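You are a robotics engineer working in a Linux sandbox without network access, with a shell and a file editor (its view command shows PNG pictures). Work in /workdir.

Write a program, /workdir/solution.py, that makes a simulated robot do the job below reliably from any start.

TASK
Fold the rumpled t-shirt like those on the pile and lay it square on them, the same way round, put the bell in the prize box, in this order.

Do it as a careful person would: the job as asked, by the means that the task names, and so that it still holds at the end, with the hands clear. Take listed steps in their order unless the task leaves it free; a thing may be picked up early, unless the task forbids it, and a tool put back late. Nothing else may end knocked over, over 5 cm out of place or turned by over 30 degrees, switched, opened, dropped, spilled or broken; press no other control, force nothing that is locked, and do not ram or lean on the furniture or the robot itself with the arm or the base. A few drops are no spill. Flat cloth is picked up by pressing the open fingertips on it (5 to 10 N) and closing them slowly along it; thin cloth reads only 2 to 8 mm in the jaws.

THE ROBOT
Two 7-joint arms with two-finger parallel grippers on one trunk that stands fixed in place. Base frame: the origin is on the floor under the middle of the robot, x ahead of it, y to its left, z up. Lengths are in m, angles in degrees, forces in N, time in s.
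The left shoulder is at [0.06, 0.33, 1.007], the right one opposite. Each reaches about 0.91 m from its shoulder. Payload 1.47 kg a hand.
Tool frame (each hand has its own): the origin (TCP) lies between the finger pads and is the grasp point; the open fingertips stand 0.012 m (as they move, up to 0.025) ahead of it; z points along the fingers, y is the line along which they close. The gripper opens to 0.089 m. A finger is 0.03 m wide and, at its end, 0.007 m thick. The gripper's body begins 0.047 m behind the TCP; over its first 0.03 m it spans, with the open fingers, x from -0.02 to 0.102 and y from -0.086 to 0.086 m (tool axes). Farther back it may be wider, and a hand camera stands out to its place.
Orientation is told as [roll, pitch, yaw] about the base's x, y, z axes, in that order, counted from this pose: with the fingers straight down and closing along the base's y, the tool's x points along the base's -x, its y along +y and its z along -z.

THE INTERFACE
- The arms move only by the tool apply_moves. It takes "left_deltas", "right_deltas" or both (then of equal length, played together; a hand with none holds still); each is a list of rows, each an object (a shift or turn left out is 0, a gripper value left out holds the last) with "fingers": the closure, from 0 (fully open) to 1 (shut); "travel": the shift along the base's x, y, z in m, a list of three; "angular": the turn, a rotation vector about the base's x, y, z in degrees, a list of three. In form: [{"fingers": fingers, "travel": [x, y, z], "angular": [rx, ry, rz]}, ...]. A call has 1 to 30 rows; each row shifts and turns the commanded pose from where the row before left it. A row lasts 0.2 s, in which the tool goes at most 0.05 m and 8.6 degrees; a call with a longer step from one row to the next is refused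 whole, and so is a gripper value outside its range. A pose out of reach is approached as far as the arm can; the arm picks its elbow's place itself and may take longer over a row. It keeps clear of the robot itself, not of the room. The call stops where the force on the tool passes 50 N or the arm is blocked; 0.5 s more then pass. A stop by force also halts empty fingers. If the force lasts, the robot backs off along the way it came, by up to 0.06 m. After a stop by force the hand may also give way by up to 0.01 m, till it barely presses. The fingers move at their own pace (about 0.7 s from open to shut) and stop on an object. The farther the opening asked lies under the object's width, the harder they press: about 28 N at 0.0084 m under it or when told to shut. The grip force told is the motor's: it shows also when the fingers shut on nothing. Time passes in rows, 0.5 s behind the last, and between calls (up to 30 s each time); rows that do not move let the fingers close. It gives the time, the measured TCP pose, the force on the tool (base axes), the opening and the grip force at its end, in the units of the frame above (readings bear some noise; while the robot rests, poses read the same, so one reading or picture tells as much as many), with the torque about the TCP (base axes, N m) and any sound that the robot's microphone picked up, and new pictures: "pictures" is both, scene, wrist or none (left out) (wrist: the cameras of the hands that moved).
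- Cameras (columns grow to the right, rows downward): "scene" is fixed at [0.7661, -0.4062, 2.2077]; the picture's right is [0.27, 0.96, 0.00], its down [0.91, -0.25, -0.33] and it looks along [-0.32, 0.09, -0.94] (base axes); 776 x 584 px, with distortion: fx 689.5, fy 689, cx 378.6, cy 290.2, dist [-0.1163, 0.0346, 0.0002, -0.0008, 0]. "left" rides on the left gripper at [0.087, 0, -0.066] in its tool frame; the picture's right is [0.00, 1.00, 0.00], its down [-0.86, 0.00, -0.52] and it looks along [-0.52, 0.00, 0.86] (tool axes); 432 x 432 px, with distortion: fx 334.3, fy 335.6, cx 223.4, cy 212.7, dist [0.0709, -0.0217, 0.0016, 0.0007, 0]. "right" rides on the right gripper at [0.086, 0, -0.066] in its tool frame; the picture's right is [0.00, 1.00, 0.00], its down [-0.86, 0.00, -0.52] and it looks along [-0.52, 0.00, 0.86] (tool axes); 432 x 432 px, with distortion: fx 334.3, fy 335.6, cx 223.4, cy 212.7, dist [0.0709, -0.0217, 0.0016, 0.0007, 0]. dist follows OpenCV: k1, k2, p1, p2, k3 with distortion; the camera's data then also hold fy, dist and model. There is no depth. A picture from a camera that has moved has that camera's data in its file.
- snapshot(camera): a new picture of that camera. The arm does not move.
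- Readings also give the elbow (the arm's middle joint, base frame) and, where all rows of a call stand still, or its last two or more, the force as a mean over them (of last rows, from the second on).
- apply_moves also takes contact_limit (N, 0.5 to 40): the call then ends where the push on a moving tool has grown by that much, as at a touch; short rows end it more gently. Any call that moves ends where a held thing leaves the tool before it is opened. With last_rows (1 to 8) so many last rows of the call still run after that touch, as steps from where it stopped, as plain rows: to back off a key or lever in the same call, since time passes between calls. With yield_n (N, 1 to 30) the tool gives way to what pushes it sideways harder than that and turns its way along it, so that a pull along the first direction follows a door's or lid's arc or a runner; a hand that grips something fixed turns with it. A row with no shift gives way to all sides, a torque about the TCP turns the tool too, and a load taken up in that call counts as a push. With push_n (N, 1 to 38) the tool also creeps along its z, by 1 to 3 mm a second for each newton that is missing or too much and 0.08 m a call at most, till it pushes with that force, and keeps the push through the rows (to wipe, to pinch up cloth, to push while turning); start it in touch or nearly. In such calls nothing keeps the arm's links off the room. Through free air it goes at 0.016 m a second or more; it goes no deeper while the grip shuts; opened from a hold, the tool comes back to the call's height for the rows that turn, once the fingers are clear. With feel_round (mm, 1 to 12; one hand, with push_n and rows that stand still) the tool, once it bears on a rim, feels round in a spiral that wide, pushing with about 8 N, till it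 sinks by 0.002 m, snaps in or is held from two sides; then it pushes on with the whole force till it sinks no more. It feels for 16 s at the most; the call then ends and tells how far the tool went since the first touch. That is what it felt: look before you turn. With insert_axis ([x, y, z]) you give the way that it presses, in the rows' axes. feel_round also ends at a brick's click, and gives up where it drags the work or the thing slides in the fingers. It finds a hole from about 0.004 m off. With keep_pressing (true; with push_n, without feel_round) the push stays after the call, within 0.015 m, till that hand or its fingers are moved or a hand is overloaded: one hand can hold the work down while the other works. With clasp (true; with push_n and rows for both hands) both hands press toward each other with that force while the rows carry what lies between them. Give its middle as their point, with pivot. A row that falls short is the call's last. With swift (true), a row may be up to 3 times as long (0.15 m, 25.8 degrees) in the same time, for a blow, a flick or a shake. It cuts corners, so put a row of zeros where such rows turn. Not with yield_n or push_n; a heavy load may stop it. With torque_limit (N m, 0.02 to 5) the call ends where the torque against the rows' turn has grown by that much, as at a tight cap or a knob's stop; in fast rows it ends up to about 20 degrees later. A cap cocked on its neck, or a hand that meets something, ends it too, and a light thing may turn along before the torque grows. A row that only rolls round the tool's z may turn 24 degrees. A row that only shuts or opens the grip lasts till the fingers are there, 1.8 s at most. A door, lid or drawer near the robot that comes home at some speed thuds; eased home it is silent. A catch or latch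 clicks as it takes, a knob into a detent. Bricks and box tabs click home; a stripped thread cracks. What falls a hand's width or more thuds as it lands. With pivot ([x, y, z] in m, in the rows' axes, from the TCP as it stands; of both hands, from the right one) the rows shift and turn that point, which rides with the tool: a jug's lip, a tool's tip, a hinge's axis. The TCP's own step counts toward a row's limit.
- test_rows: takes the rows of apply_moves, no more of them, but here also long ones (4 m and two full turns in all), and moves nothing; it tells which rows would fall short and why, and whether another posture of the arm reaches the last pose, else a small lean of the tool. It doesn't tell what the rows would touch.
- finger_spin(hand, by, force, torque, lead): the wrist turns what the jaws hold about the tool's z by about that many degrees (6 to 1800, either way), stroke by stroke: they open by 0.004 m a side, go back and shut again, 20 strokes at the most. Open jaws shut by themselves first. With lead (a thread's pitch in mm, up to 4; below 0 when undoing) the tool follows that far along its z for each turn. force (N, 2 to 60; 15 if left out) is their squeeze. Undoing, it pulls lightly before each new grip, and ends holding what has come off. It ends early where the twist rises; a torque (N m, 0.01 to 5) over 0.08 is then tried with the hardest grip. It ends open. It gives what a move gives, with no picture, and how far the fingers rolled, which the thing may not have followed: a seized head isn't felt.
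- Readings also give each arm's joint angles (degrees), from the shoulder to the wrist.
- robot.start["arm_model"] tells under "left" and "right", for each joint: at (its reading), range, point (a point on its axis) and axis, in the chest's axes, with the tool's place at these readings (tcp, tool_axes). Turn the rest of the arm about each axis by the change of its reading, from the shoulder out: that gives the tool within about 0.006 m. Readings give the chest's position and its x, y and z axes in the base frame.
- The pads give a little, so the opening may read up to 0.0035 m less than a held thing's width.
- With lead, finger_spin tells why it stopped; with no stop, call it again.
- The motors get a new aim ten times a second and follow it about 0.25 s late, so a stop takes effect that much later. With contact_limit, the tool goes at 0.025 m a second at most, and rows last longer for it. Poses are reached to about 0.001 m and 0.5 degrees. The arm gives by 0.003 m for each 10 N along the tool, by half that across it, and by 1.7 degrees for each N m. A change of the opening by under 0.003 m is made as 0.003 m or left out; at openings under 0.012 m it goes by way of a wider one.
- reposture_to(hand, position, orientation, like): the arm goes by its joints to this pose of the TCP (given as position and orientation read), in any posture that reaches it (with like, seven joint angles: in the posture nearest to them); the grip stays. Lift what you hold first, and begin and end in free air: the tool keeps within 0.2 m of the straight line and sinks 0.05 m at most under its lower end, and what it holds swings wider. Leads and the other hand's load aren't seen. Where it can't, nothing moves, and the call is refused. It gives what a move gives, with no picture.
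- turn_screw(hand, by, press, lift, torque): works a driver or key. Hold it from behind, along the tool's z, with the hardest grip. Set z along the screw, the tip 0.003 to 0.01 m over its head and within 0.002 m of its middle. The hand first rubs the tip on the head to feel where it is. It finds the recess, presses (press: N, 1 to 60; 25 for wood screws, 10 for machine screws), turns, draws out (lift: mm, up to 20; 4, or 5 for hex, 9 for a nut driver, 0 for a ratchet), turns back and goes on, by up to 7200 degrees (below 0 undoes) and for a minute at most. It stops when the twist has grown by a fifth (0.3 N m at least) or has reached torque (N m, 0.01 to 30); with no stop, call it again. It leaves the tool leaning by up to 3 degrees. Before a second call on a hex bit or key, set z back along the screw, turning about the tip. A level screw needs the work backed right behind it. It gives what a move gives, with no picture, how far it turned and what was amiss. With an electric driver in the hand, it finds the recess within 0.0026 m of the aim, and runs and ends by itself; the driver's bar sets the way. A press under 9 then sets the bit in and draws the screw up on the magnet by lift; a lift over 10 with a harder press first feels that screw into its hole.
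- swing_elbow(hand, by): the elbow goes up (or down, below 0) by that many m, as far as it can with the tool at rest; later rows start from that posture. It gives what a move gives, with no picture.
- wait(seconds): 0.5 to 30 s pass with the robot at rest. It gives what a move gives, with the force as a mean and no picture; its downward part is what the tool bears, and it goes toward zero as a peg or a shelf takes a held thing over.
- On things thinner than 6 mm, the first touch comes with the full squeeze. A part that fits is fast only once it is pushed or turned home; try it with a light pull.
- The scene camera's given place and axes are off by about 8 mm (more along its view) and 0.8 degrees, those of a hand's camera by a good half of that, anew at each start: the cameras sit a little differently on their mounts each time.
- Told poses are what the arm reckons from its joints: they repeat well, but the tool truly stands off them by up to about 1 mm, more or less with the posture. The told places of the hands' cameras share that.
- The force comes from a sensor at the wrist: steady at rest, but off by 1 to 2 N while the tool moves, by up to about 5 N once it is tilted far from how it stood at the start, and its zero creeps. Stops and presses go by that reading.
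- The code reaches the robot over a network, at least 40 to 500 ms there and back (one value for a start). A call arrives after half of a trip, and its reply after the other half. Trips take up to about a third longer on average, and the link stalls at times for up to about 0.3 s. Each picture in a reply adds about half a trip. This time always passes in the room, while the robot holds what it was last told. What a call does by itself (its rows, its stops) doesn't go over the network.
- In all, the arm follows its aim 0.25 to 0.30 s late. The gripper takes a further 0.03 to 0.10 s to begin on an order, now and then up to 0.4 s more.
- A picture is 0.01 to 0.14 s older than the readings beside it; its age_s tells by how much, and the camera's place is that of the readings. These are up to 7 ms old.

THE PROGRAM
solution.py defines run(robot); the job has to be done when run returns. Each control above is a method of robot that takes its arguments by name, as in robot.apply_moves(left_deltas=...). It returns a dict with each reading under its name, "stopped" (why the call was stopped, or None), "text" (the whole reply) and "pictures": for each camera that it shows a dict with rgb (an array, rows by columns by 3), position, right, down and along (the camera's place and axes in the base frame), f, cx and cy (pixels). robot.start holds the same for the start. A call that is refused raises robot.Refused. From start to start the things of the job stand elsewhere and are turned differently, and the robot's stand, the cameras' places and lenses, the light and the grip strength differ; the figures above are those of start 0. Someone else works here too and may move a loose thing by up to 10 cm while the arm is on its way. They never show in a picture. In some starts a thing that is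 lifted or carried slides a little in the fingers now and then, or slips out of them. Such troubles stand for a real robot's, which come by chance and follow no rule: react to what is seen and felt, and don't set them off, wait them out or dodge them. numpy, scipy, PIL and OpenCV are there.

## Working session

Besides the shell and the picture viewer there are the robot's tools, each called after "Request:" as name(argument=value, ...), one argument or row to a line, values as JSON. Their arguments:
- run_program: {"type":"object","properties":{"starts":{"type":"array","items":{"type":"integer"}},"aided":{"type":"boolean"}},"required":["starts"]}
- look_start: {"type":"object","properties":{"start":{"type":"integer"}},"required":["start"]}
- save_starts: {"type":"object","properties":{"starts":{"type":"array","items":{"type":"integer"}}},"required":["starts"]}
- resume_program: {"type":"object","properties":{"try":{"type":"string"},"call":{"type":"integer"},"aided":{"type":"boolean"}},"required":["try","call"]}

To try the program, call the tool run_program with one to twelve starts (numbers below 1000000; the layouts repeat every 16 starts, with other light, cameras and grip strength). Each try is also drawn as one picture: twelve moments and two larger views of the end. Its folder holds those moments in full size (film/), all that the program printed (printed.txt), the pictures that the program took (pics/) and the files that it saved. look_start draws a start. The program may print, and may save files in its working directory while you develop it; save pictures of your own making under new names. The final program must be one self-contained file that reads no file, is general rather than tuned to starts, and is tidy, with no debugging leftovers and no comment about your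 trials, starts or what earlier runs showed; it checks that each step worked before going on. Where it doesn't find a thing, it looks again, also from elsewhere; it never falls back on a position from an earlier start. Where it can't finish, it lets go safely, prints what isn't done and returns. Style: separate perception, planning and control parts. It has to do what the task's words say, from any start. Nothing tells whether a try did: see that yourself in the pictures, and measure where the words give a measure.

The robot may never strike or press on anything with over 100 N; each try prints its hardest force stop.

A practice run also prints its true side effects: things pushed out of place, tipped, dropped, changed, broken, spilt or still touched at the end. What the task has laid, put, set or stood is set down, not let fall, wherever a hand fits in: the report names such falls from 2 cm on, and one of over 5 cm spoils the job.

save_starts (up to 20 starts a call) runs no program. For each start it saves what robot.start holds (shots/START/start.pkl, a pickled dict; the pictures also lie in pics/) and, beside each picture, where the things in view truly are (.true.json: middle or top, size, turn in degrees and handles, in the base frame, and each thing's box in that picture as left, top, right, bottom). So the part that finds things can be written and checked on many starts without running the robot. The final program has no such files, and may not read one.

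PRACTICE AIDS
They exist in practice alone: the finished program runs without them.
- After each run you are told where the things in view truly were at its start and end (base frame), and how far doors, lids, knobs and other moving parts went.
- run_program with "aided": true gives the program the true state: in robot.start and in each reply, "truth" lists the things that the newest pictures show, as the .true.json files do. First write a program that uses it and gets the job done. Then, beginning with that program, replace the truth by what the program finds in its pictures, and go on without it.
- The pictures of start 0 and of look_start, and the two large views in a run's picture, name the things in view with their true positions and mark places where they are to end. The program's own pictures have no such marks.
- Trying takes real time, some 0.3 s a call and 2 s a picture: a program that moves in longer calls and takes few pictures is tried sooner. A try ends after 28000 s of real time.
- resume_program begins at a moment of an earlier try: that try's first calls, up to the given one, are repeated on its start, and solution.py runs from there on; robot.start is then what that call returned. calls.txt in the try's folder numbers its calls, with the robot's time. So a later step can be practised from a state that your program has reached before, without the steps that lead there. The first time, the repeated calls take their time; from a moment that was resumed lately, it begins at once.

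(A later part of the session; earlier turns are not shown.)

View /tmp/m0.png

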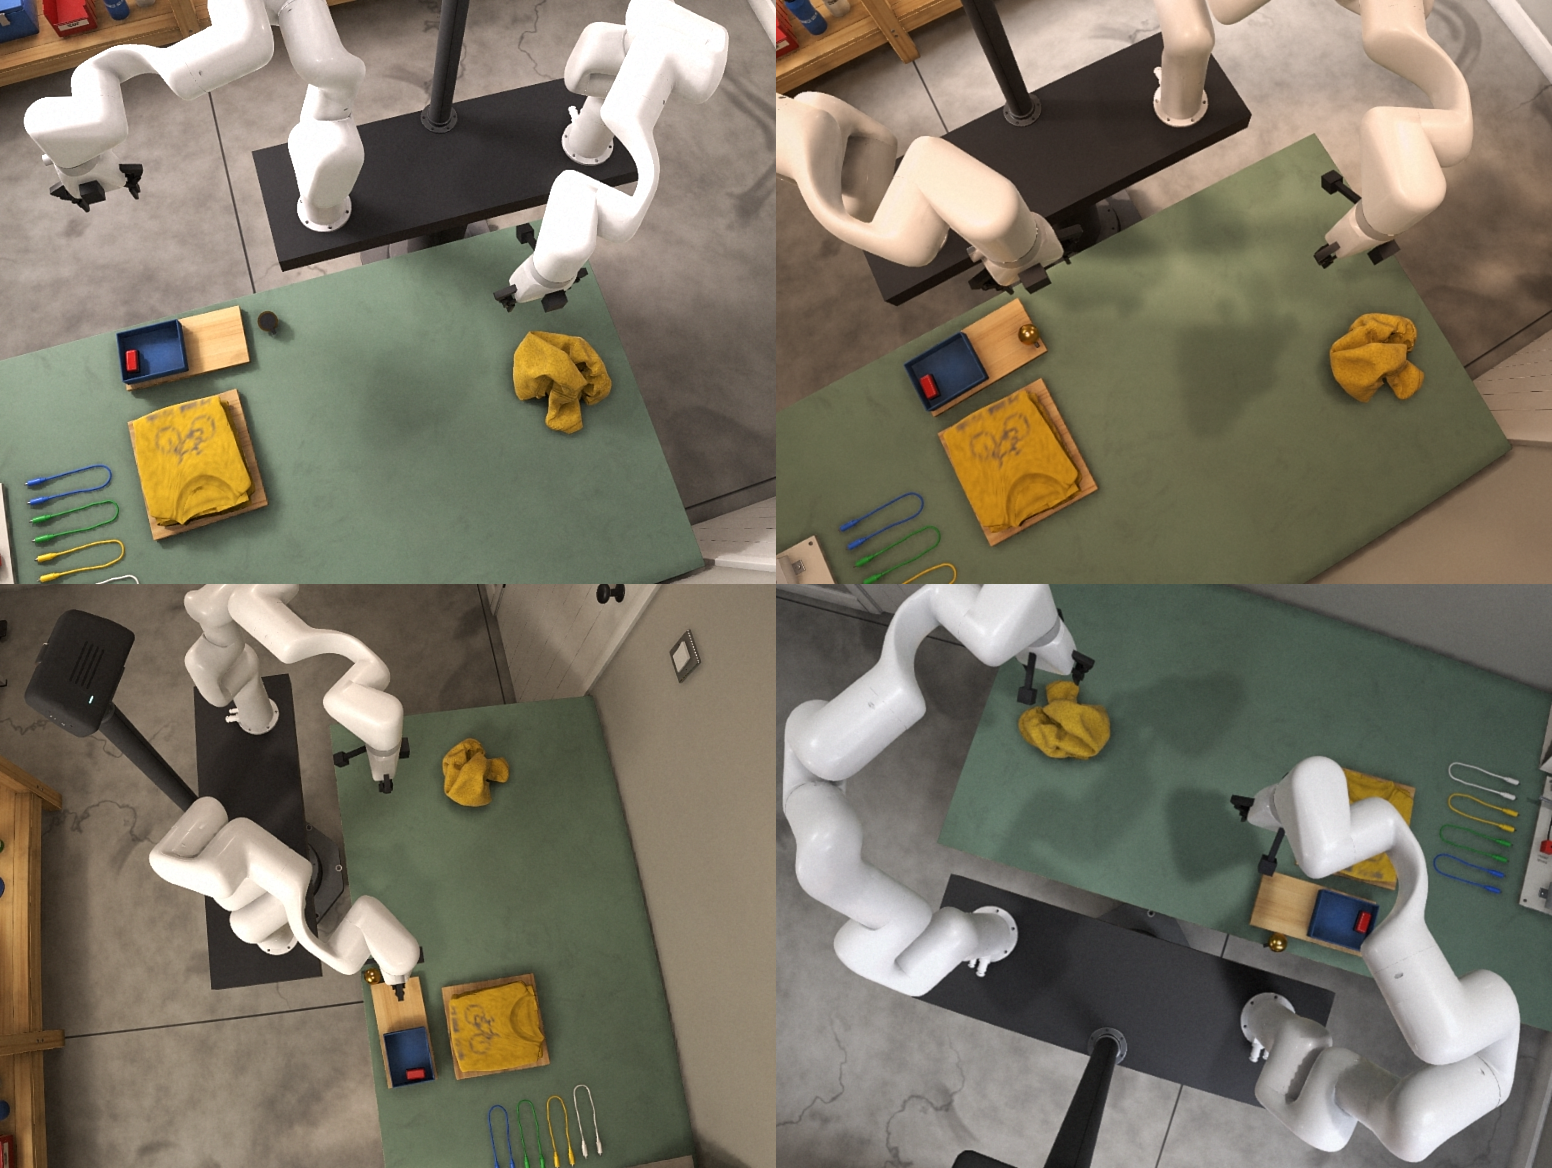

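View /tmp/m1.png

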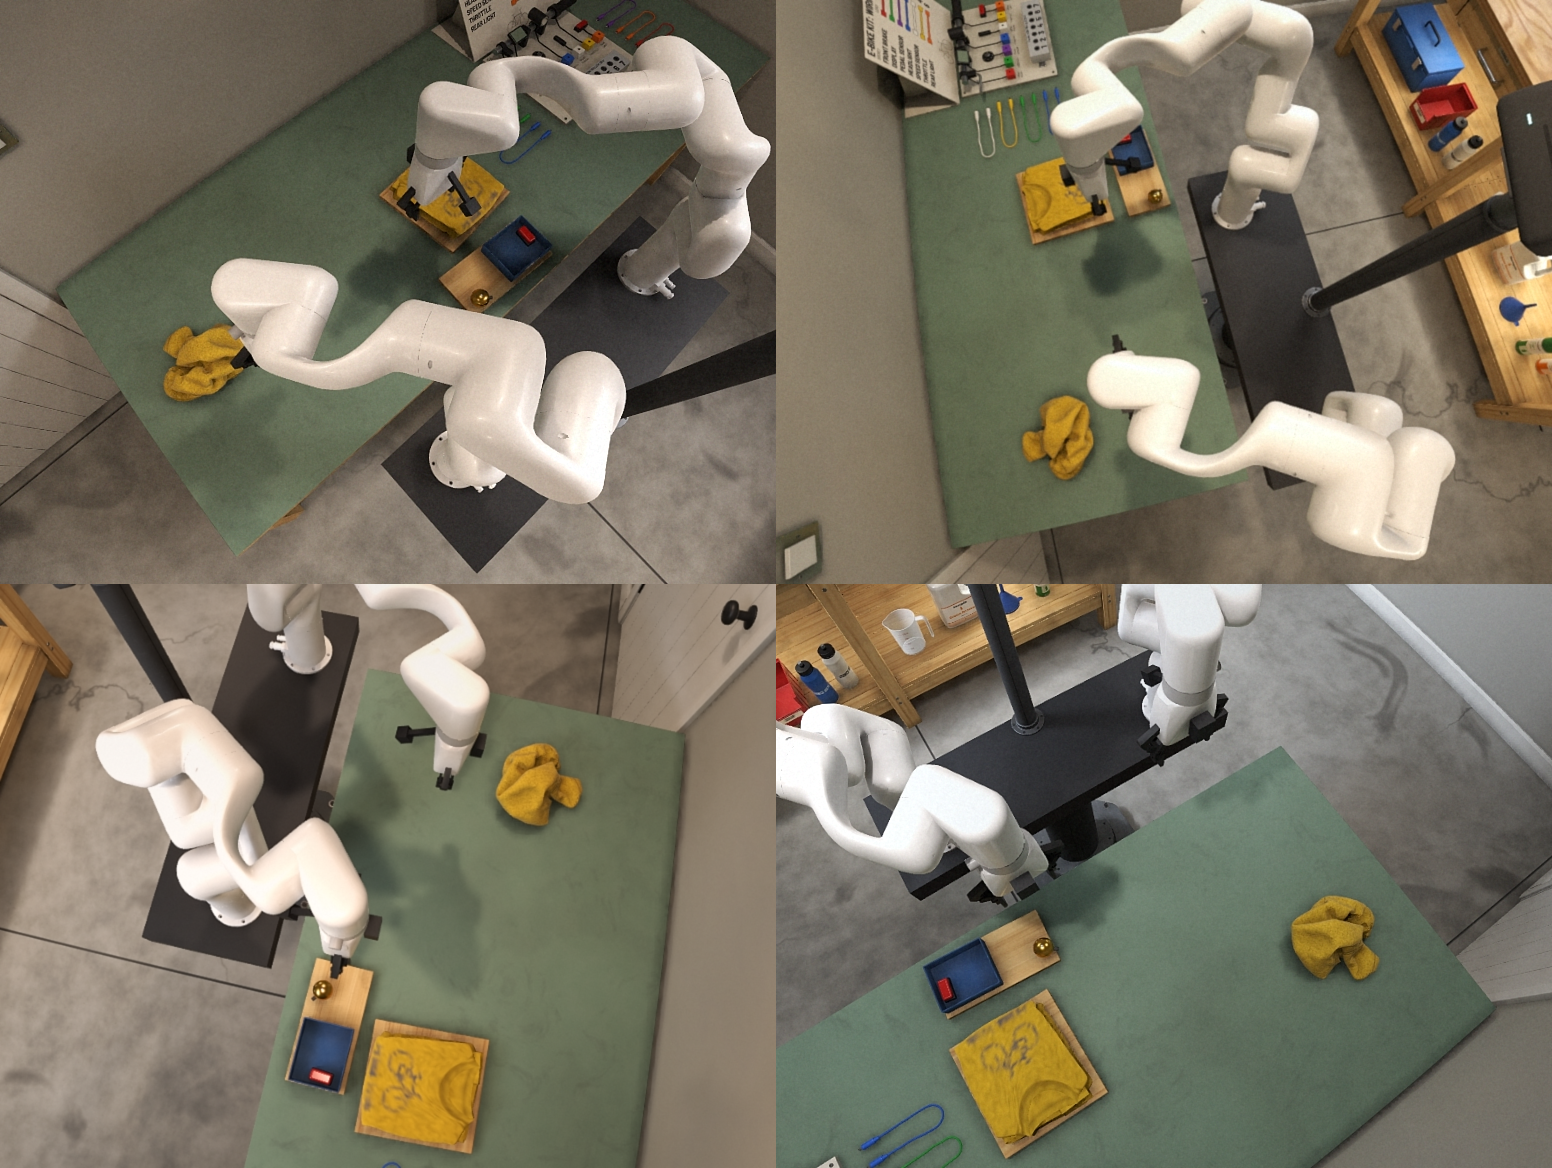

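View /tmp/m2.png

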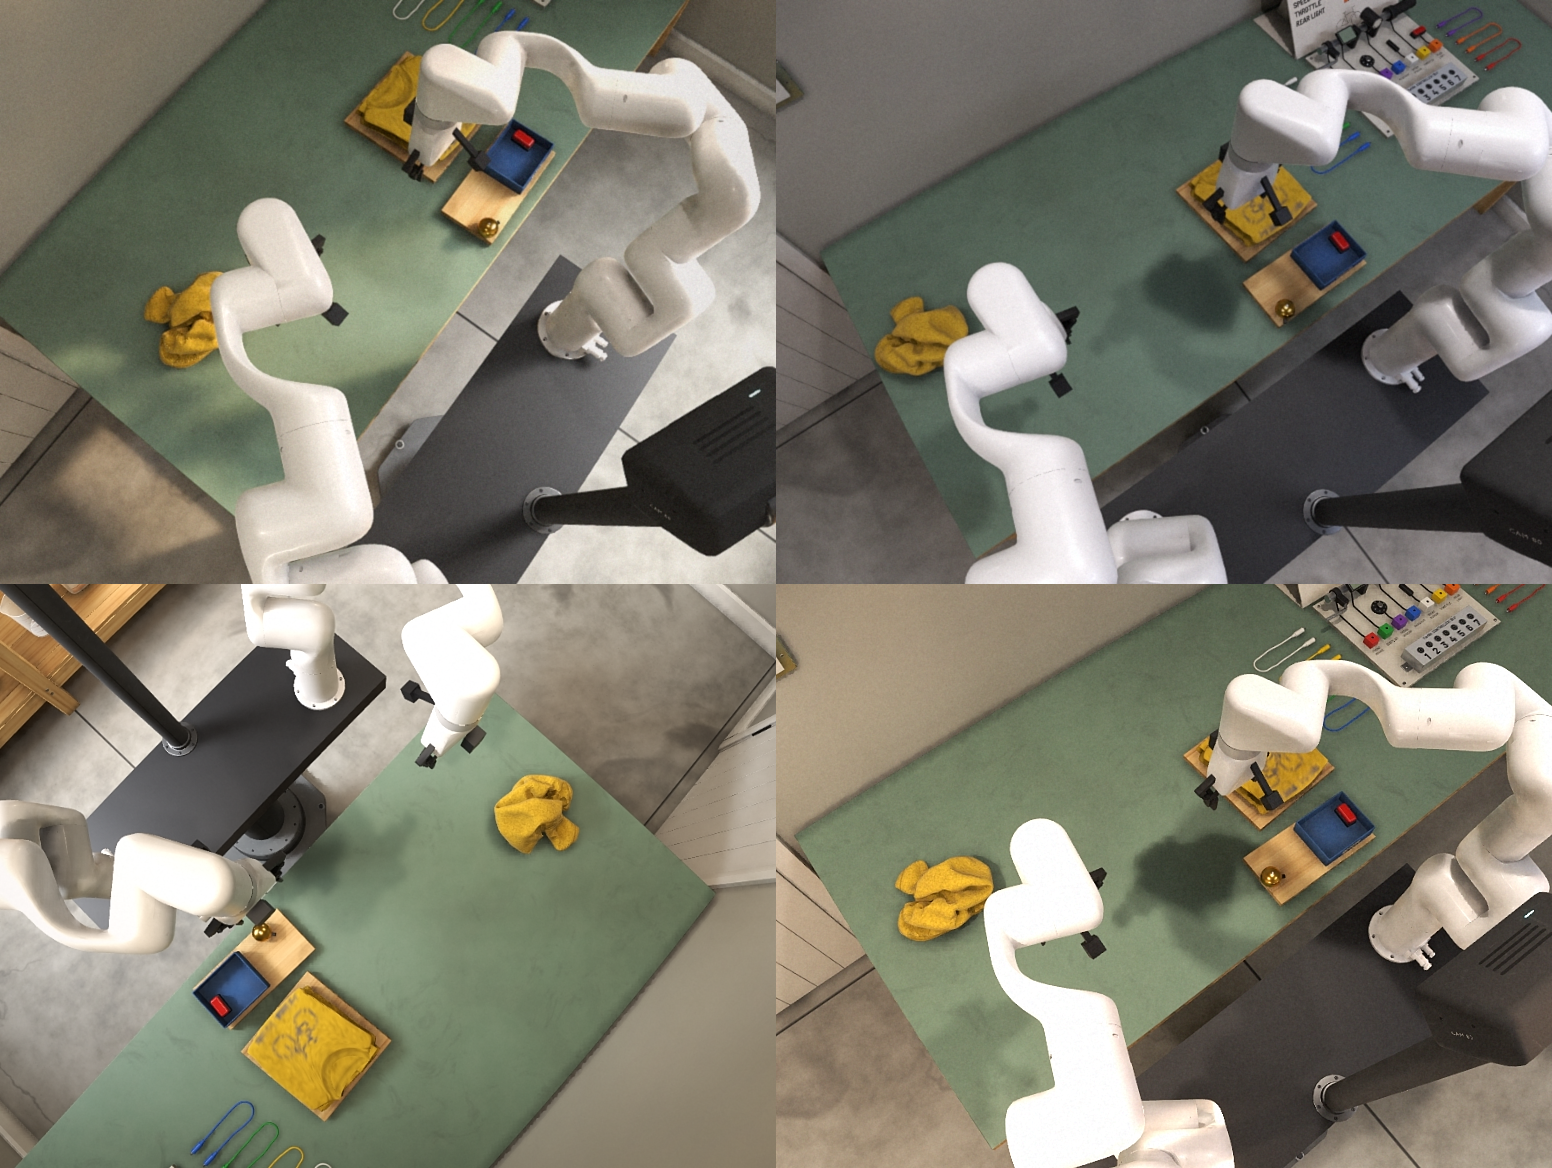

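View /tmp/m3.png

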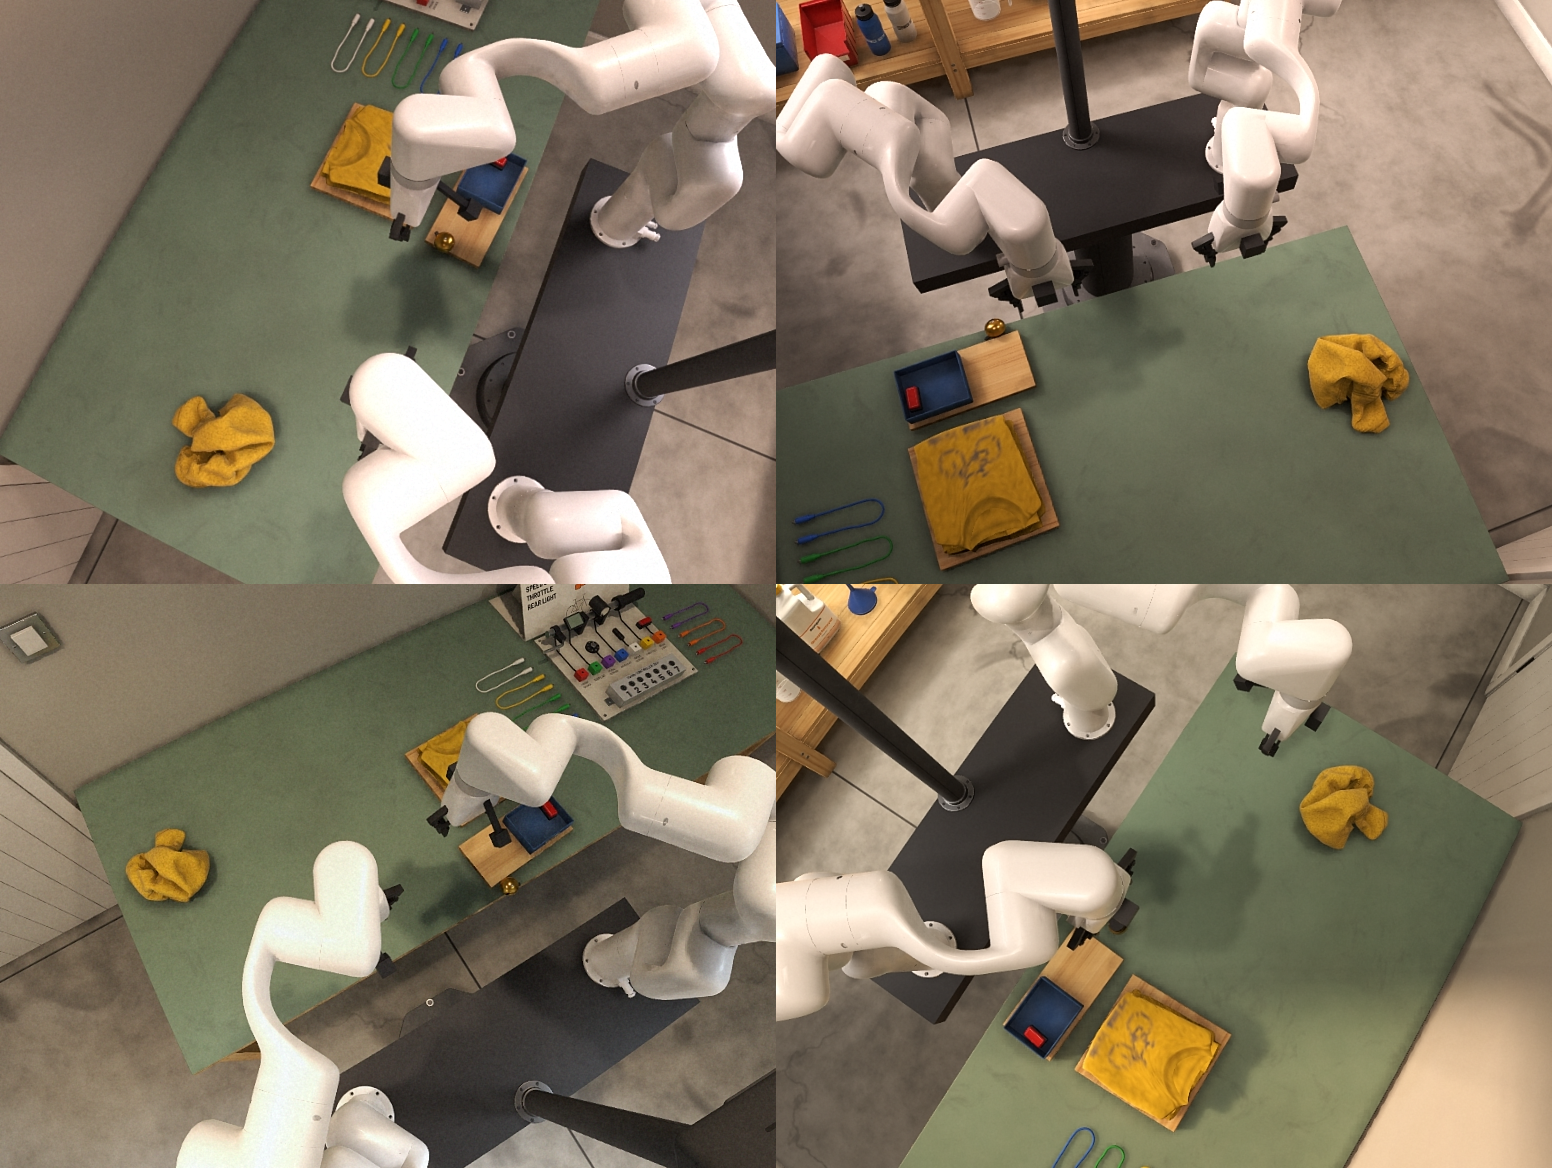

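```bash
cd /workdir; python3 -c "
import json,pickle,numpy as np
for i in range(16):
    d=pickle.load(open(f'shots/{i}/start.pkl','rb'))
    T={}
    for c in ['scene','left','right']:
        for t in json.load(open(f'shots/{i}/pics/000_{c}.true.json'))['things']: T[t['name']]=t
    print(i,d['left_position'],d['right_position'],d['chest position'],d['pictures']['scene']['position'],d['pictures']['scene']['f'],d['pictures']['left']['f'])
    for n,t in T.items():
        t=dict(t);t.pop('box',0);t.pop('name')
        if n=='yellow t-shirt':
            c=np.array(t['centre']);print('   ',n,c,t['top_z'],np.round(np.array(t['own_corners'])-c,3).tolist(),np.round(np.array(t['neck'])-c,3))
        elif n in('bell','prize box') or n not in ('club box','red reflector','prize board'): print('   ',n,t)
"
```

```text
0 [0.462, -0.0187, 1.007] [0.0687, -0.7305, 1.0395] [-0.0001, -0.0001, 1.0072] [ 0.7661 -0.4062  2.2077] 689.5 334.3
    yellow t-shirt [0.58  0.052 0.775] 0.842 [[-0.065, -0.01, -0.034], [-0.004, 0.024, -0.034], [0.102, -0.035, -0.034], [0.014, -0.043, -0.034]] [ 0.01  -0.025  0.041]
    bell {'centre': [0.301, -0.515, 0.754], 'size': [0.054, 0.044, 0.032], 'yaw': 15.0, 'tilt': 160, 'foot_top_z': [0.73, 0.779]}
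    prize box {'centre': [0.304, -0.769, 0.774], 'size': [0.135, 0.11, 0.035], 'yaw': -92.0, 'tilt': 0, 'foot_top_z': [0.757, 0.792]}
1 [0.5594, 0.3562, 1.0154] [0.3739, -0.1171, 1.1008] [0.0001, -0.0001, 1.0071] [ 0.6384 -0.061   1.9238] 564.5 334.3
    yellow t-shirt [0.767 0.396 0.775] 0.842 [[-0.047, -0.045, -0.034], [-0.017, 0.018, -0.034], [0.103, 0.032, -0.034], [0.037, -0.026, -0.034]] [ 0.023 -0.014  0.041]
    bell {'centre': [0.39, -0.21, 0.773], 'size': [0.054, 0.044, 0.032], 'yaw': 10.0, 'tilt': 0, 'foot_top_z': [0.757, 0.789]}
    prize box {'centre': [0.374, -0.394, 0.774], 'size': [0.135, 0.11, 0.035], 'yaw': -88.0, 'tilt': 0, 'foot_top_z': [0.757, 0.792]}
2 [0.3903, -0.0285, 1.0486] [0.3577, -0.4666, 1.0165] [0.0001, 0.0, 1.0068] [ 0.3215 -0.5294  2.2349] 550.6 334.3
    yellow t-shirt [0.654 0.046 0.775] 0.842 [[-0.06, -0.027, -0.034], [-0.01, 0.022, -0.034], [0.108, -0.006, -0.034], [0.026, -0.038, -0.034]] [ 0.017 -0.022  0.041]
    bell {'centre': [0.298, -0.479, 0.759], 'size': [0.054, 0.044, 0.032], 'yaw': 146.0, 'tilt': 14, 'foot_top_z': [0.736, 0.783]}
    prize box {'centre': [0.368, -0.7, 0.774], 'size': [0.135, 0.11, 0.035], 'yaw': -87.0, 'tilt': 0, 'foot_top_z': [0.757, 0.792]}
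    folded yellow t-shirt {'centre': [0.61, -0.654, 0.767], 'size': [0.215, 0.244, 0.021], 'yaw': -91.0, 'tilt': 0, 'foot_top_z': [0.755, 0.779]}
    t-shirt board {'centre': [0.607, -0.656, 0.748], 'size': [0.24, 0.25, 0.017], 'yaw': -89.0, 'tilt': 0, 'foot_top_z': [0.74, 0.757]}
3 [0.5893, 0.3004, 1.0125] [0.4337, -0.1618, 1.0125] [0.0002, 0.0001, 1.007] [ 0.2109 -0.0068  1.9165] 523.3 334.3
    yellow t-shirt [0.567 0.306 0.775] 0.842 [[-0.046, -0.047, -0.034], [-0.018, 0.017, -0.034], [0.102, 0.035, -0.034], [0.037, -0.025, -0.034]] [ 0.023 -0.014  0.041]
    bell {'centre': [0.231, -0.294, 0.756], 'size': [0.054, 0.044, 0.032], 'yaw': 121.0, 'tilt': 0, 'foot_top_z': [0.74, 0.772]}
    folded yellow t-shirt {'centre': [0.554, -0.398, 0.767], 'size': [0.215, 0.244, 0.021], 'yaw': -89.0, 'tilt': 0, 'foot_top_z': [0.755, 0.779]}
    prize box {'centre': [0.323, -0.421, 0.774], 'size': [0.135, 0.11, 0.035], 'yaw': -89.0, 'tilt': 0, 'foot_top_z': [0.757, 0.792]}
    t-shirt board {'centre': [0.548, -0.402, 0.748], 'size': [0.24, 0.25, 0.017], 'yaw': -87.0, 'tilt': 0, 'foot_top_z': [0.74, 0.757]}
4 [0.4181, 0.4582, 1.0386] [0.4586, 0.0648, 1.0336] [0.0001, 0.0002, 1.0069] [0.1306 0.4651 1.8776] 495.2 334.3
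    yellow t-shirt [0.6   0.616 0.775] 0.842 [[-0.054, -0.037, -0.034], [-0.014, 0.02, -0.034], [0.107, 0.013, -0.034], [0.032, -0.033, -0.034]] [ 0.02  -0.018  0.041]
    bell {'centre': [0.282, 0.034, 0.773], 'size': [0.054, 0.044, 0.032], 'yaw': -123.0, 'tilt': 0, 'foot_top_z': [0.757, 0.789]}
    folded yellow t-shirt {'centre': [0.56, -0.104, 0.767], 'size': [0.215, 0.244, 0.021], 'yaw': -85.0, 'tilt': 0, 'foot_top_z': [0.755, 0.779]}
    t-shirt board {'centre': [0.554, -0.111, 0.748], 'size': [0.24, 0.25, 0.017], 'yaw': -84.0, 'tilt': 0, 'foot_top_z': [0.74, 0.757]}
    prize box {'centre': [0.316, -0.122, 0.774], 'size': [0.135, 0.11, 0.035], 'yaw': -93.0, 'tilt': 0, 'foot_top_z': [0.757, 0.792]}
5 [0.4549, 0.0852, 1.0449] [0.4359, -0.338, 1.0308] [0.0001, 0.0, 1.0069] [0.4011 0.0919 1.8772] 404.6 334.3
    yellow t-shirt [0.674 0.185 0.775] 0.842 [[-0.059, -0.029, -0.034], [-0.011, 0.022, -0.034], [0.107, -0.002, -0.034], [0.027, -0.036, -0.034]] [ 0.017 -0.021  0.041]
    bell {'centre': [0.275, -0.418, 0.773], 'size': [0.054, 0.044, 0.032], 'yaw': -135.0, 'tilt': 0, 'foot_top_z': [0.757, 0.789]}
    folded yellow t-shirt {'centre': [0.553, -0.483, 0.767], 'size': [0.215, 0.244, 0.021], 'yaw': -87.0, 'tilt': 0, 'foot_top_z': [0.755, 0.779]}
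    t-shirt board {'centre': [0.545, -0.489, 0.748], 'size': [0.24, 0.25, 0.017], 'yaw': -86.0, 'tilt': 0, 'foot_top_z': [0.74, 0.757]}
    prize box {'centre': [0.317, -0.58, 0.774], 'size': [0.135, 0.11, 0.035], 'yaw': -86.0, 'tilt': 0, 'foot_top_z': [0.757, 0.792]}
6 [0.462, -0.0176, 1.0095] [0.3524, -0.4013, 1.1082] [0.0001, -0.0001, 1.0071] [ 0.4477 -0.5653  2.1922] 647.1 334.3
    yellow t-shirt [0.673 0.084 0.775] 0.842 [[-0.06, -0.027, -0.034], [-0.01, 0.022, -0.034], [0.108, -0.006, -0.034], [0.026, -0.038, -0.034]] [ 0.017 -0.022  0.041]
    bell {'centre': [0.298, -0.492, 0.773], 'size': [0.054, 0.044, 0.032], 'yaw': -127.0, 'tilt': 0, 'foot_top_z': [0.757, 0.789]}
    prize box {'centre': [0.33, -0.621, 0.774], 'size': [0.135, 0.11, 0.035], 'yaw': -91.0, 'tilt': 0, 'foot_top_z': [0.757, 0.792]}
    folded yellow t-shirt {'centre': [0.549, -0.643, 0.788], 'size': [0.215, 0.244, 0.021], 'yaw': -87.0, 'tilt': 0, 'foot_top_z': [0.778, 0.798]}
7 [0.367, 0.1343, 1.1153] [0.411, -0.2142, 1.0311] [0.0, 0.0, 1.007] [ 0.7541 -0.1923  1.8482] 506.5 334.3
    yellow t-shirt [0.786 0.292 0.775] 0.842 [[-0.055, -0.036, -0.034], [-0.014, 0.021, -0.034], [0.107, 0.012, -0.034], [0.031, -0.033, -0.034]] [ 0.02  -0.018  0.041]
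    bell {'centre': [0.457, -0.254, 0.773], 'size': [0.054, 0.044, 0.032], 'yaw': 55.0, 'tilt': 0, 'foot_top_z': [0.757, 0.789]}
    prize box {'centre': [0.414, -0.434, 0.774], 'size': [0.135, 0.11, 0.035], 'yaw': -94.0, 'tilt': 0, 'foot_top_z': [0.757, 0.792]}
    folded yellow t-shirt {'centre': [0.659, -0.418, 0.767], 'size': [0.215, 0.244, 0.021], 'yaw': -92.0, 'tilt': 0, 'foot_top_z': [0.755, 0.779]}
    t-shirt board {'centre': [0.656, -0.419, 0.748], 'size': [0.24, 0.25, 0.017], 'yaw': -91.0, 'tilt': 0, 'foot_top_z': [0.74, 0.757]}
8 [0.4622, 0.0219, 1.1033] [0.4542, -0.3508, 1.0151] [-0.0002, -0.0001, 1.007] [0.1733 0.2152 2.1609] 714.0 334.3
    yellow t-shirt [0.674 0.108 0.775] 0.842 [[-0.051, -0.041, -0.034], [-0.015, 0.019, -0.034], [0.106, 0.021, -0.034], [0.035, -0.03, -0.034]] [ 0.022 -0.017  0.041]
    bell {'centre': [0.317, -0.41, 0.773], 'size': [0.054, 0.044, 0.032], 'yaw': -111.0, 'tilt': 0, 'foot_top_z': [0.757, 0.789]}
    folded yellow t-shirt {'centre': [0.604, -0.548, 0.767], 'size': [0.215, 0.244, 0.021], 'yaw': -91.0, 'tilt': 0, 'foot_top_z': [0.755, 0.779]}
    prize box {'centre': [0.364, -0.582, 0.774], 'size': [0.135, 0.11, 0.035], 'yaw': -88.0, 'tilt': 0, 'foot_top_z': [0.757, 0.792]}
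    t-shirt board {'centre': [0.6, -0.55, 0.748], 'size': [0.24, 0.25, 0.017], 'yaw': -90.0, 'tilt': 0, 'foot_top_z': [0.74, 0.757]}
9 [0.4102, 0.2908, 1.0307] [0.4387, -0.1473, 1.0488] [0.0003, -0.0001, 1.007] [0.1009 0.2775 1.8992] 561.9 334.3
    yellow t-shirt [0.672 0.492 0.775] 0.842 [[-0.061, -0.024, -0.034], [-0.009, 0.023, -0.034], [0.108, -0.011, -0.034], [0.024, -0.039, -0.034]] [ 0.016 -0.022  0.041]
    bell {'centre': [0.273, -0.196, 0.773], 'size': [0.054, 0.044, 0.032], 'yaw': 142.0, 'tilt': 0, 'foot_top_z': [0.757, 0.789]}
    folded yellow t-shirt {'centre': [0.562, -0.308, 0.767], 'size': [0.215, 0.244, 0.021], 'yaw': -87.0, 'tilt': 0, 'foot_top_z': [0.755, 0.779]}
    t-shirt board {'centre': [0.555, -0.314, 0.748], 'size': [0.24, 0.25, 0.017], 'yaw': -85.0, 'tilt': 0, 'foot_top_z': [0.74, 0.757]}
    prize box {'centre': [0.321, -0.364, 0.774], 'size': [0.135, 0.11, 0.035], 'yaw': -89.0, 'tilt': 0, 'foot_top_z': [0.757, 0.792]}
10 [0.4247, 0.3247, 1.026] [0.3753, -0.1113, 1.0878] [-0.0, 0.0001, 1.0071] [ 0.5382 -0.0141  1.926 ] 506.4 334.3
    yellow t-shirt [0.659 0.442 0.775] 0.842 [[-0.058, -0.031, -0.034], [-0.012, 0.022, -0.034], [0.108, 0.0, -0.034], [0.028, -0.036, -0.034]] [ 0.018 -0.021  0.041]
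    bell {'centre': [0.383, -0.195, 0.773], 'size': [0.054, 0.044, 0.032], 'yaw': 33.0, 'tilt': 0, 'foot_top_z': [0.757, 0.789]}
    prize box {'centre': [0.418, -0.337, 0.774], 'size': [0.135, 0.11, 0.035], 'yaw': -93.0, 'tilt': 0, 'foot_top_z': [0.757, 0.792]}
    folded yellow t-shirt {'centre': [0.641, -0.309, 0.788], 'size': [0.215, 0.244, 0.021], 'yaw': -86.0, 'tilt': 0, 'foot_top_z': [0.778, 0.798]}
11 [0.3968, 0.2393, 1.0709] [0.4378, -0.1507, 1.017] [0.0002, -0.0002, 1.007] [0.0206 0.3629 2.1527] 714.0 334.3
    yellow t-shirt [0.694 0.368 0.775] 0.842 [[-0.05, -0.042, -0.034], [-0.016, 0.019, -0.034], [0.105, 0.024, -0.034], [0.035, -0.029, -0.034]] [ 0.022 -0.016  0.041]
    bell {'centre': [0.312, -0.196, 0.773], 'size': [0.054, 0.044, 0.032], 'yaw': -118.0, 'tilt': 0, 'foot_top_z': [0.757, 0.789]}
    folded yellow t-shirt {'centre': [0.554, -0.36, 0.767], 'size': [0.215, 0.244, 0.021], 'yaw': -88.0, 'tilt': 0, 'foot_top_z': [0.755, 0.779]}
    prize box {'centre': [0.316, -0.374, 0.774], 'size': [0.135, 0.11, 0.035], 'yaw': -92.0, 'tilt': 0, 'foot_top_z': [0.757, 0.792]}
    t-shirt board {'centre': [0.547, -0.365, 0.748], 'size': [0.24, 0.25, 0.017], 'yaw': -86.0, 'tilt': 0, 'foot_top_z': [0.74, 0.757]}
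12 [0.3655, 0.2839, 1.1046] [0.4606, -0.0446, 1.0279] [-0.0001, 0.0, 1.007] [0.3476 0.3351 1.8897] 565.2 334.3
    yellow t-shirt [0.642 0.441 0.775] 0.842 [[-0.065, -0.009, -0.034], [-0.004, 0.025, -0.034], [0.102, -0.035, -0.034], [0.014, -0.043, -0.034]] [ 0.01  -0.025  0.041]
    bell {'centre': [0.404, -0.119, 0.773], 'size': [0.054, 0.044, 0.032], 'yaw': -33.0, 'tilt': 0, 'foot_top_z': [0.757, 0.789]}
    folded yellow t-shirt {'centre': [0.604, -0.247, 0.767], 'size': [0.215, 0.244, 0.021], 'yaw': -92.0, 'tilt': 0, 'foot_top_z': [0.755, 0.779]}
    t-shirt board {'centre': [0.601, -0.248, 0.748], 'size': [0.24, 0.25, 0.017], 'yaw': -90.0, 'tilt': 0, 'foot_top_z': [0.74, 0.757]}
    prize box {'centre': [0.361, -0.301, 0.774], 'size': [0.135, 0.11, 0.035], 'yaw': -95.0, 'tilt': 0, 'foot_top_z': [0.757, 0.792]}
13 [0.431, 0.168, 1.0346] [0.4282, -0.1754, 1.0716] [-0.0001, 0.0, 1.0072] [ 0.92   -0.153   2.1825] 714.0 334.3
    yellow t-shirt [0.661 0.381 0.775] 0.842 [[-0.062, -0.019, -0.034], [-0.007, 0.024, -0.034], [0.106, -0.019, -0.034], [0.021, -0.04, -0.034]] [ 0.014 -0.024  0.041]
    bell {'centre': [0.332, -0.312, 0.764], 'size': [0.054, 0.044, 0.032], 'yaw': -58.0, 'tilt': 30, 'foot_top_z': [0.734, 0.795]}
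    prize box {'centre': [0.425, -0.456, 0.774], 'size': [0.135, 0.11, 0.035], 'yaw': -87.0, 'tilt': 0, 'foot_top_z': [0.757, 0.792]}
    folded yellow t-shirt {'centre': [0.653, -0.404, 0.767], 'size': [0.215, 0.244, 0.021], 'yaw': -88.0, 'tilt': 0, 'foot_top_z': [0.755, 0.779]}
14 [0.3537, 0.1679, 1.099] [0.4479, -0.1166, 1.041] [-0.0, -0.0, 1.007] [0.1688 0.2334 1.921 ] 515.9 334.3
    yellow t-shirt [0.775 0.467 0.775] 0.842 [[-0.066, 0.0, -0.034], [0.0, 0.025, -0.034], [0.096, -0.049, -0.034], [0.008, -0.045, -0.034]] [ 0.006 -0.027  0.041]
    bell {'centre': [0.327, -0.229, 0.759], 'size': [0.054, 0.044, 0.032], 'yaw': -107.0, 'tilt': 15, 'foot_top_z': [0.736, 0.782]}
    prize box {'centre': [0.43, -0.377, 0.774], 'size': [0.135, 0.11, 0.035], 'yaw': -85.0, 'tilt': 0, 'foot_top_z': [0.757, 0.792]}
    folded yellow t-shirt {'centre': [0.658, -0.319, 0.767], 'size': [0.215, 0.244, 0.021], 'yaw': -88.0, 'tilt': 0, 'foot_top_z': [0.755, 0.779]}
    t-shirt board {'centre': [0.651, -0.323, 0.748], 'size': [0.24, 0.25, 0.017], 'yaw': -87.0, 'tilt': 0, 'foot_top_z': [0.74, 0.757]}
15 [0.4747, 0.4009, 1.0195] [0.3894, -0.0392, 1.0828] [0.0, 0.0001, 1.0071] [ 0.5026 -0.0673  1.913 ] 522.9 334.3
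    yellow t-shirt [0.676 0.445 0.775] 0.842 [[-0.058, -0.031, -0.034], [-0.012, 0.021, -0.034], [0.108, 0.001, -0.034], [0.028, -0.036, -0.034]] [ 0.018 -0.021  0.041]
    bell {'centre': [0.389, -0.053, 0.754], 'size': [0.054, 0.044, 0.032], 'yaw': 176.0, 'tilt': 160, 'foot_top_z': [0.73, 0.779]}
    prize box {'centre': [0.366, -0.305, 0.774], 'size': [0.135, 0.11, 0.035], 'yaw': -94.0, 'tilt': 0, 'foot_top_z': [0.757, 0.792]}
    folded yellow t-shirt {'centre': [0.607, -0.243, 0.767], 'size': [0.215, 0.244, 0.021], 'yaw': -91.0, 'tilt': 0, 'foot_top_z': [0.755, 0.779]}
    t-shirt board {'centre': [0.604, -0.245, 0.748], 'size': [0.24, 0.25, 0.017], 'yaw': -89.0, 'tilt': 0, 'foot_top_z': [0.74, 0.757]}
```

Request:
look_start(
  start=1,
)

```text
time_s: 0.0
left_position: [0.5594, 0.3562, 1.0154]
left_orientation: [0.0, -0.1, 0.1]
left_force: [0.0, 0.0, 0.0]
left_moment: [0.0, 0.0, 0.0]
left_width: 0.0888
left_gripper_force: 0.1
left_joint angles: [106.3, -47.6, -80.8, 100.4, -46.8, 89.6, -149.8]
left_elbow: [0.169, 0.5179, 1.2109]
right_position: [0.3739, -0.1171, 1.1008]
right_orientation: [0.0, -0.1, -0.1]
right_force: [0.0, 0.0, 0.0]
right_moment: [0.0, 0.0, 0.0]
right_width: 0.0888
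right_gripper_force: 0.1
right_joint angles: [59.6, -20.4, -20.5, 113.9, -7.1, 85.3, -138.9]
right_elbow: [0.048, -0.3869, 1.2993]
chest position: [0.0001, -0.0001, 1.0071]
chest axes: [[1.0, 0.0004, 0.0], [-0.0004, 1.0, 0.0], [0.0, 0.0, 1.0]]
pictures: runs/002_start1/pics/000_scene.png, runs/002_start1/pics/000_right.png, runs/002_start1/pics/000_left.png
```

View /workdir/runs/002_start1/pics/000_scene.png

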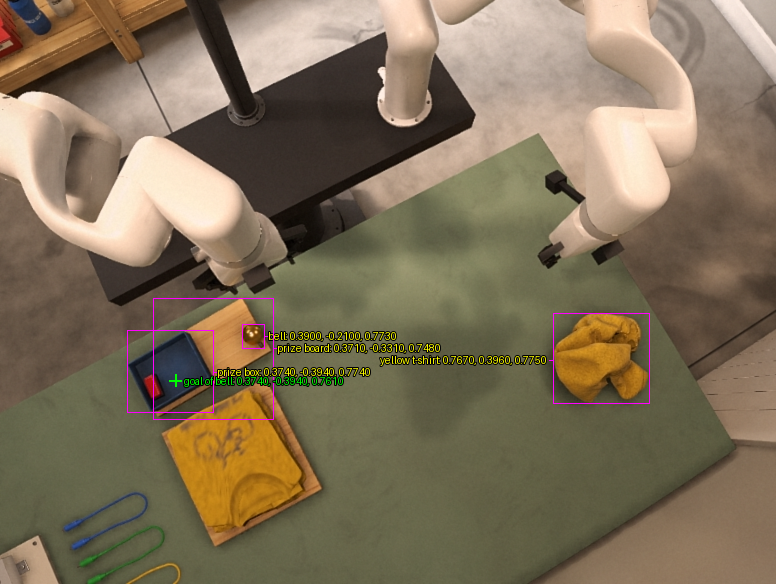

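```bash
cd /workdir; python3 -c "
import cv2,numpy as np
ims=[cv2.imread(f'shots/{i}/pics/000_right.png') for i in range(1,13)]
cv2.imwrite(f'/tmp/m.png',np.vstack([np.hstack(ims[4*k:4*k+4]) for k in range(3)]))
"; cat shots/2/pics/000_scene.true.json; cat shots/6/pics/000_right.true.json
```

```text
{"time_s": 0.0, "things": [{"name": "yellow t-shirt", "centre": [0.654, 0.046, 0.775], "corners": [[0.57, -0.01, 0.799], [0.656, -0.052, 0.771], [0.777, 0.069, 0.745], [0.679, 0.162, 0.743]], "top_z": 0.842, "own_corners": [[0.594, 0.019, 0.741], [0.644, 0.068, 0.741], [0.762, 0.04, 0.741], [0.68, 0.008, 0.741]], "lies_open": 0.17, "neck": [0.671, 0.024, 0.816], "box": [442, 154, 509, 223]}, {"name": "bell", "centre": [0.298, -0.479, 0.759], "size": [0.054, 0.044, 0.032], "yaw": 146.0, "tilt": 14, "foot_top_z": [0.736, 0.783], "box": [362, 384, 380, 401]}, {"name": "club box", "top": [0.368, -0.7, 0.761], "size": [0.129, 0.104], "yaw": -87.0}, {"name": "prize board", "centre": [0.365, -0.637, 0.748], "size": [0.27, 0.13, 0.017], "yaw": -87.0, "tilt": 0, "foot_top_z": [0.74, 0.757], "box": [371, 392, 438, 504]}, {"name": "prize box", "centre": [0.368, -0.7, 0.774], "size": [0.135, 0.11, 0.035], "yaw": -87.0, "tilt": 0, "foot_top_z": [0.757, 0.792], "box": [383, 442, 435, 504]}, {"name": "red reflector", "centre": [0.38, -0.744, 0.772], "size": [0.05, 0.026, 0.023], "yaw": -1.0, "tilt": 0, "foot_top_z": [0.761, 0.784], "box": [405, 483, 425, 495]}, {"name": "folded yellow t-shirt", "centre": [0.602, -0.659, 0.788], "size": [0.215, 0.244, 0.021], "yaw": -88.0, "tilt": 0, "foot_top_z": [0.778, 0.798], "box": [448, 398, 545, 488]}, {"name": "folded yellow t-shirt", "centre": [0.61, -0.654, 0.767], "size": [0.215, 0.244, 0.021], "yaw": -91.0, "tilt": 0, "foot_top_z": [0.755, 0.779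], "box": [450, 396, 538, 430]}, {"name": "t-shirt board", "centre": [0.607, -0.656, 0.748], "size": [0.24, 0.25, 0.017], "yaw": -89.0, "tilt": 0, "foot_top_z": [0.74, 0.757], "box": [441, 389, 551, 496]}]}{"time_s": 0.0, "things": [{"name": "yellow t-shirt", "centre": [0.673, 0.084, 0.775], "corners": [[0.589, 0.028, 0.799], [0.675, -0.013, 0.771], [0.795, 0.107, 0.745], [0.698, 0.2, 0.743]], "top_z": 0.842, "own_corners": [[0.613, 0.057, 0.741], [0.663, 0.106, 0.741], [0.781, 0.078, 0.741], [0.699, 0.046, 0.741]], "lies_open": 0.17, "neck": [0.69, 0.062, 0.816]}, {"name": "bell", "centre": [0.298, -0.492, 0.773], "size": [0.054, 0.044, 0.032], "yaw": -127.0, "tilt": 0, "foot_top_z": [0.757, 0.789], "box": [118, 22, 165, 70]}, {"name": "club box", "top": [0.33, -0.621, 0.761], "size": [0.129, 0.104], "yaw": -91.0}, {"name": "prize board", "centre": [0.331, -0.558, 0.748], "size": [0.27, 0.13, 0.017], "yaw": -91.0, "tilt": 0, "foot_top_z": [0.74, 0.757], "box": [-4, 4, 206, 132]}, {"name": "prize box", "centre": [0.33, -0.621, 0.774], "size": [0.135, 0.11, 0.035], "yaw": -91.0, "tilt": 0, "foot_top_z": [0.757, 0.792], "box": [-3, 16, 102, 130]}, {"name": "red reflector", "centre": [0.339, -0.666, 0.772], "size": [0.05, 0.026, 0.023], "yaw": -5.0, "tilt": 0, "foot_top_z": [0.761, 0.784], "box": [-2, 59, 11, 105]}, {"name": "folded yellow t-shirt", "centre": [0.549, -0.643, 0.788], "size": [0.215, 0.244, 0.021], "yaw": -87.0, "tilt": 0, "foot_top_z": [0.778, 0.798], "box": [-1, 163, 139, 300]}]}
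```

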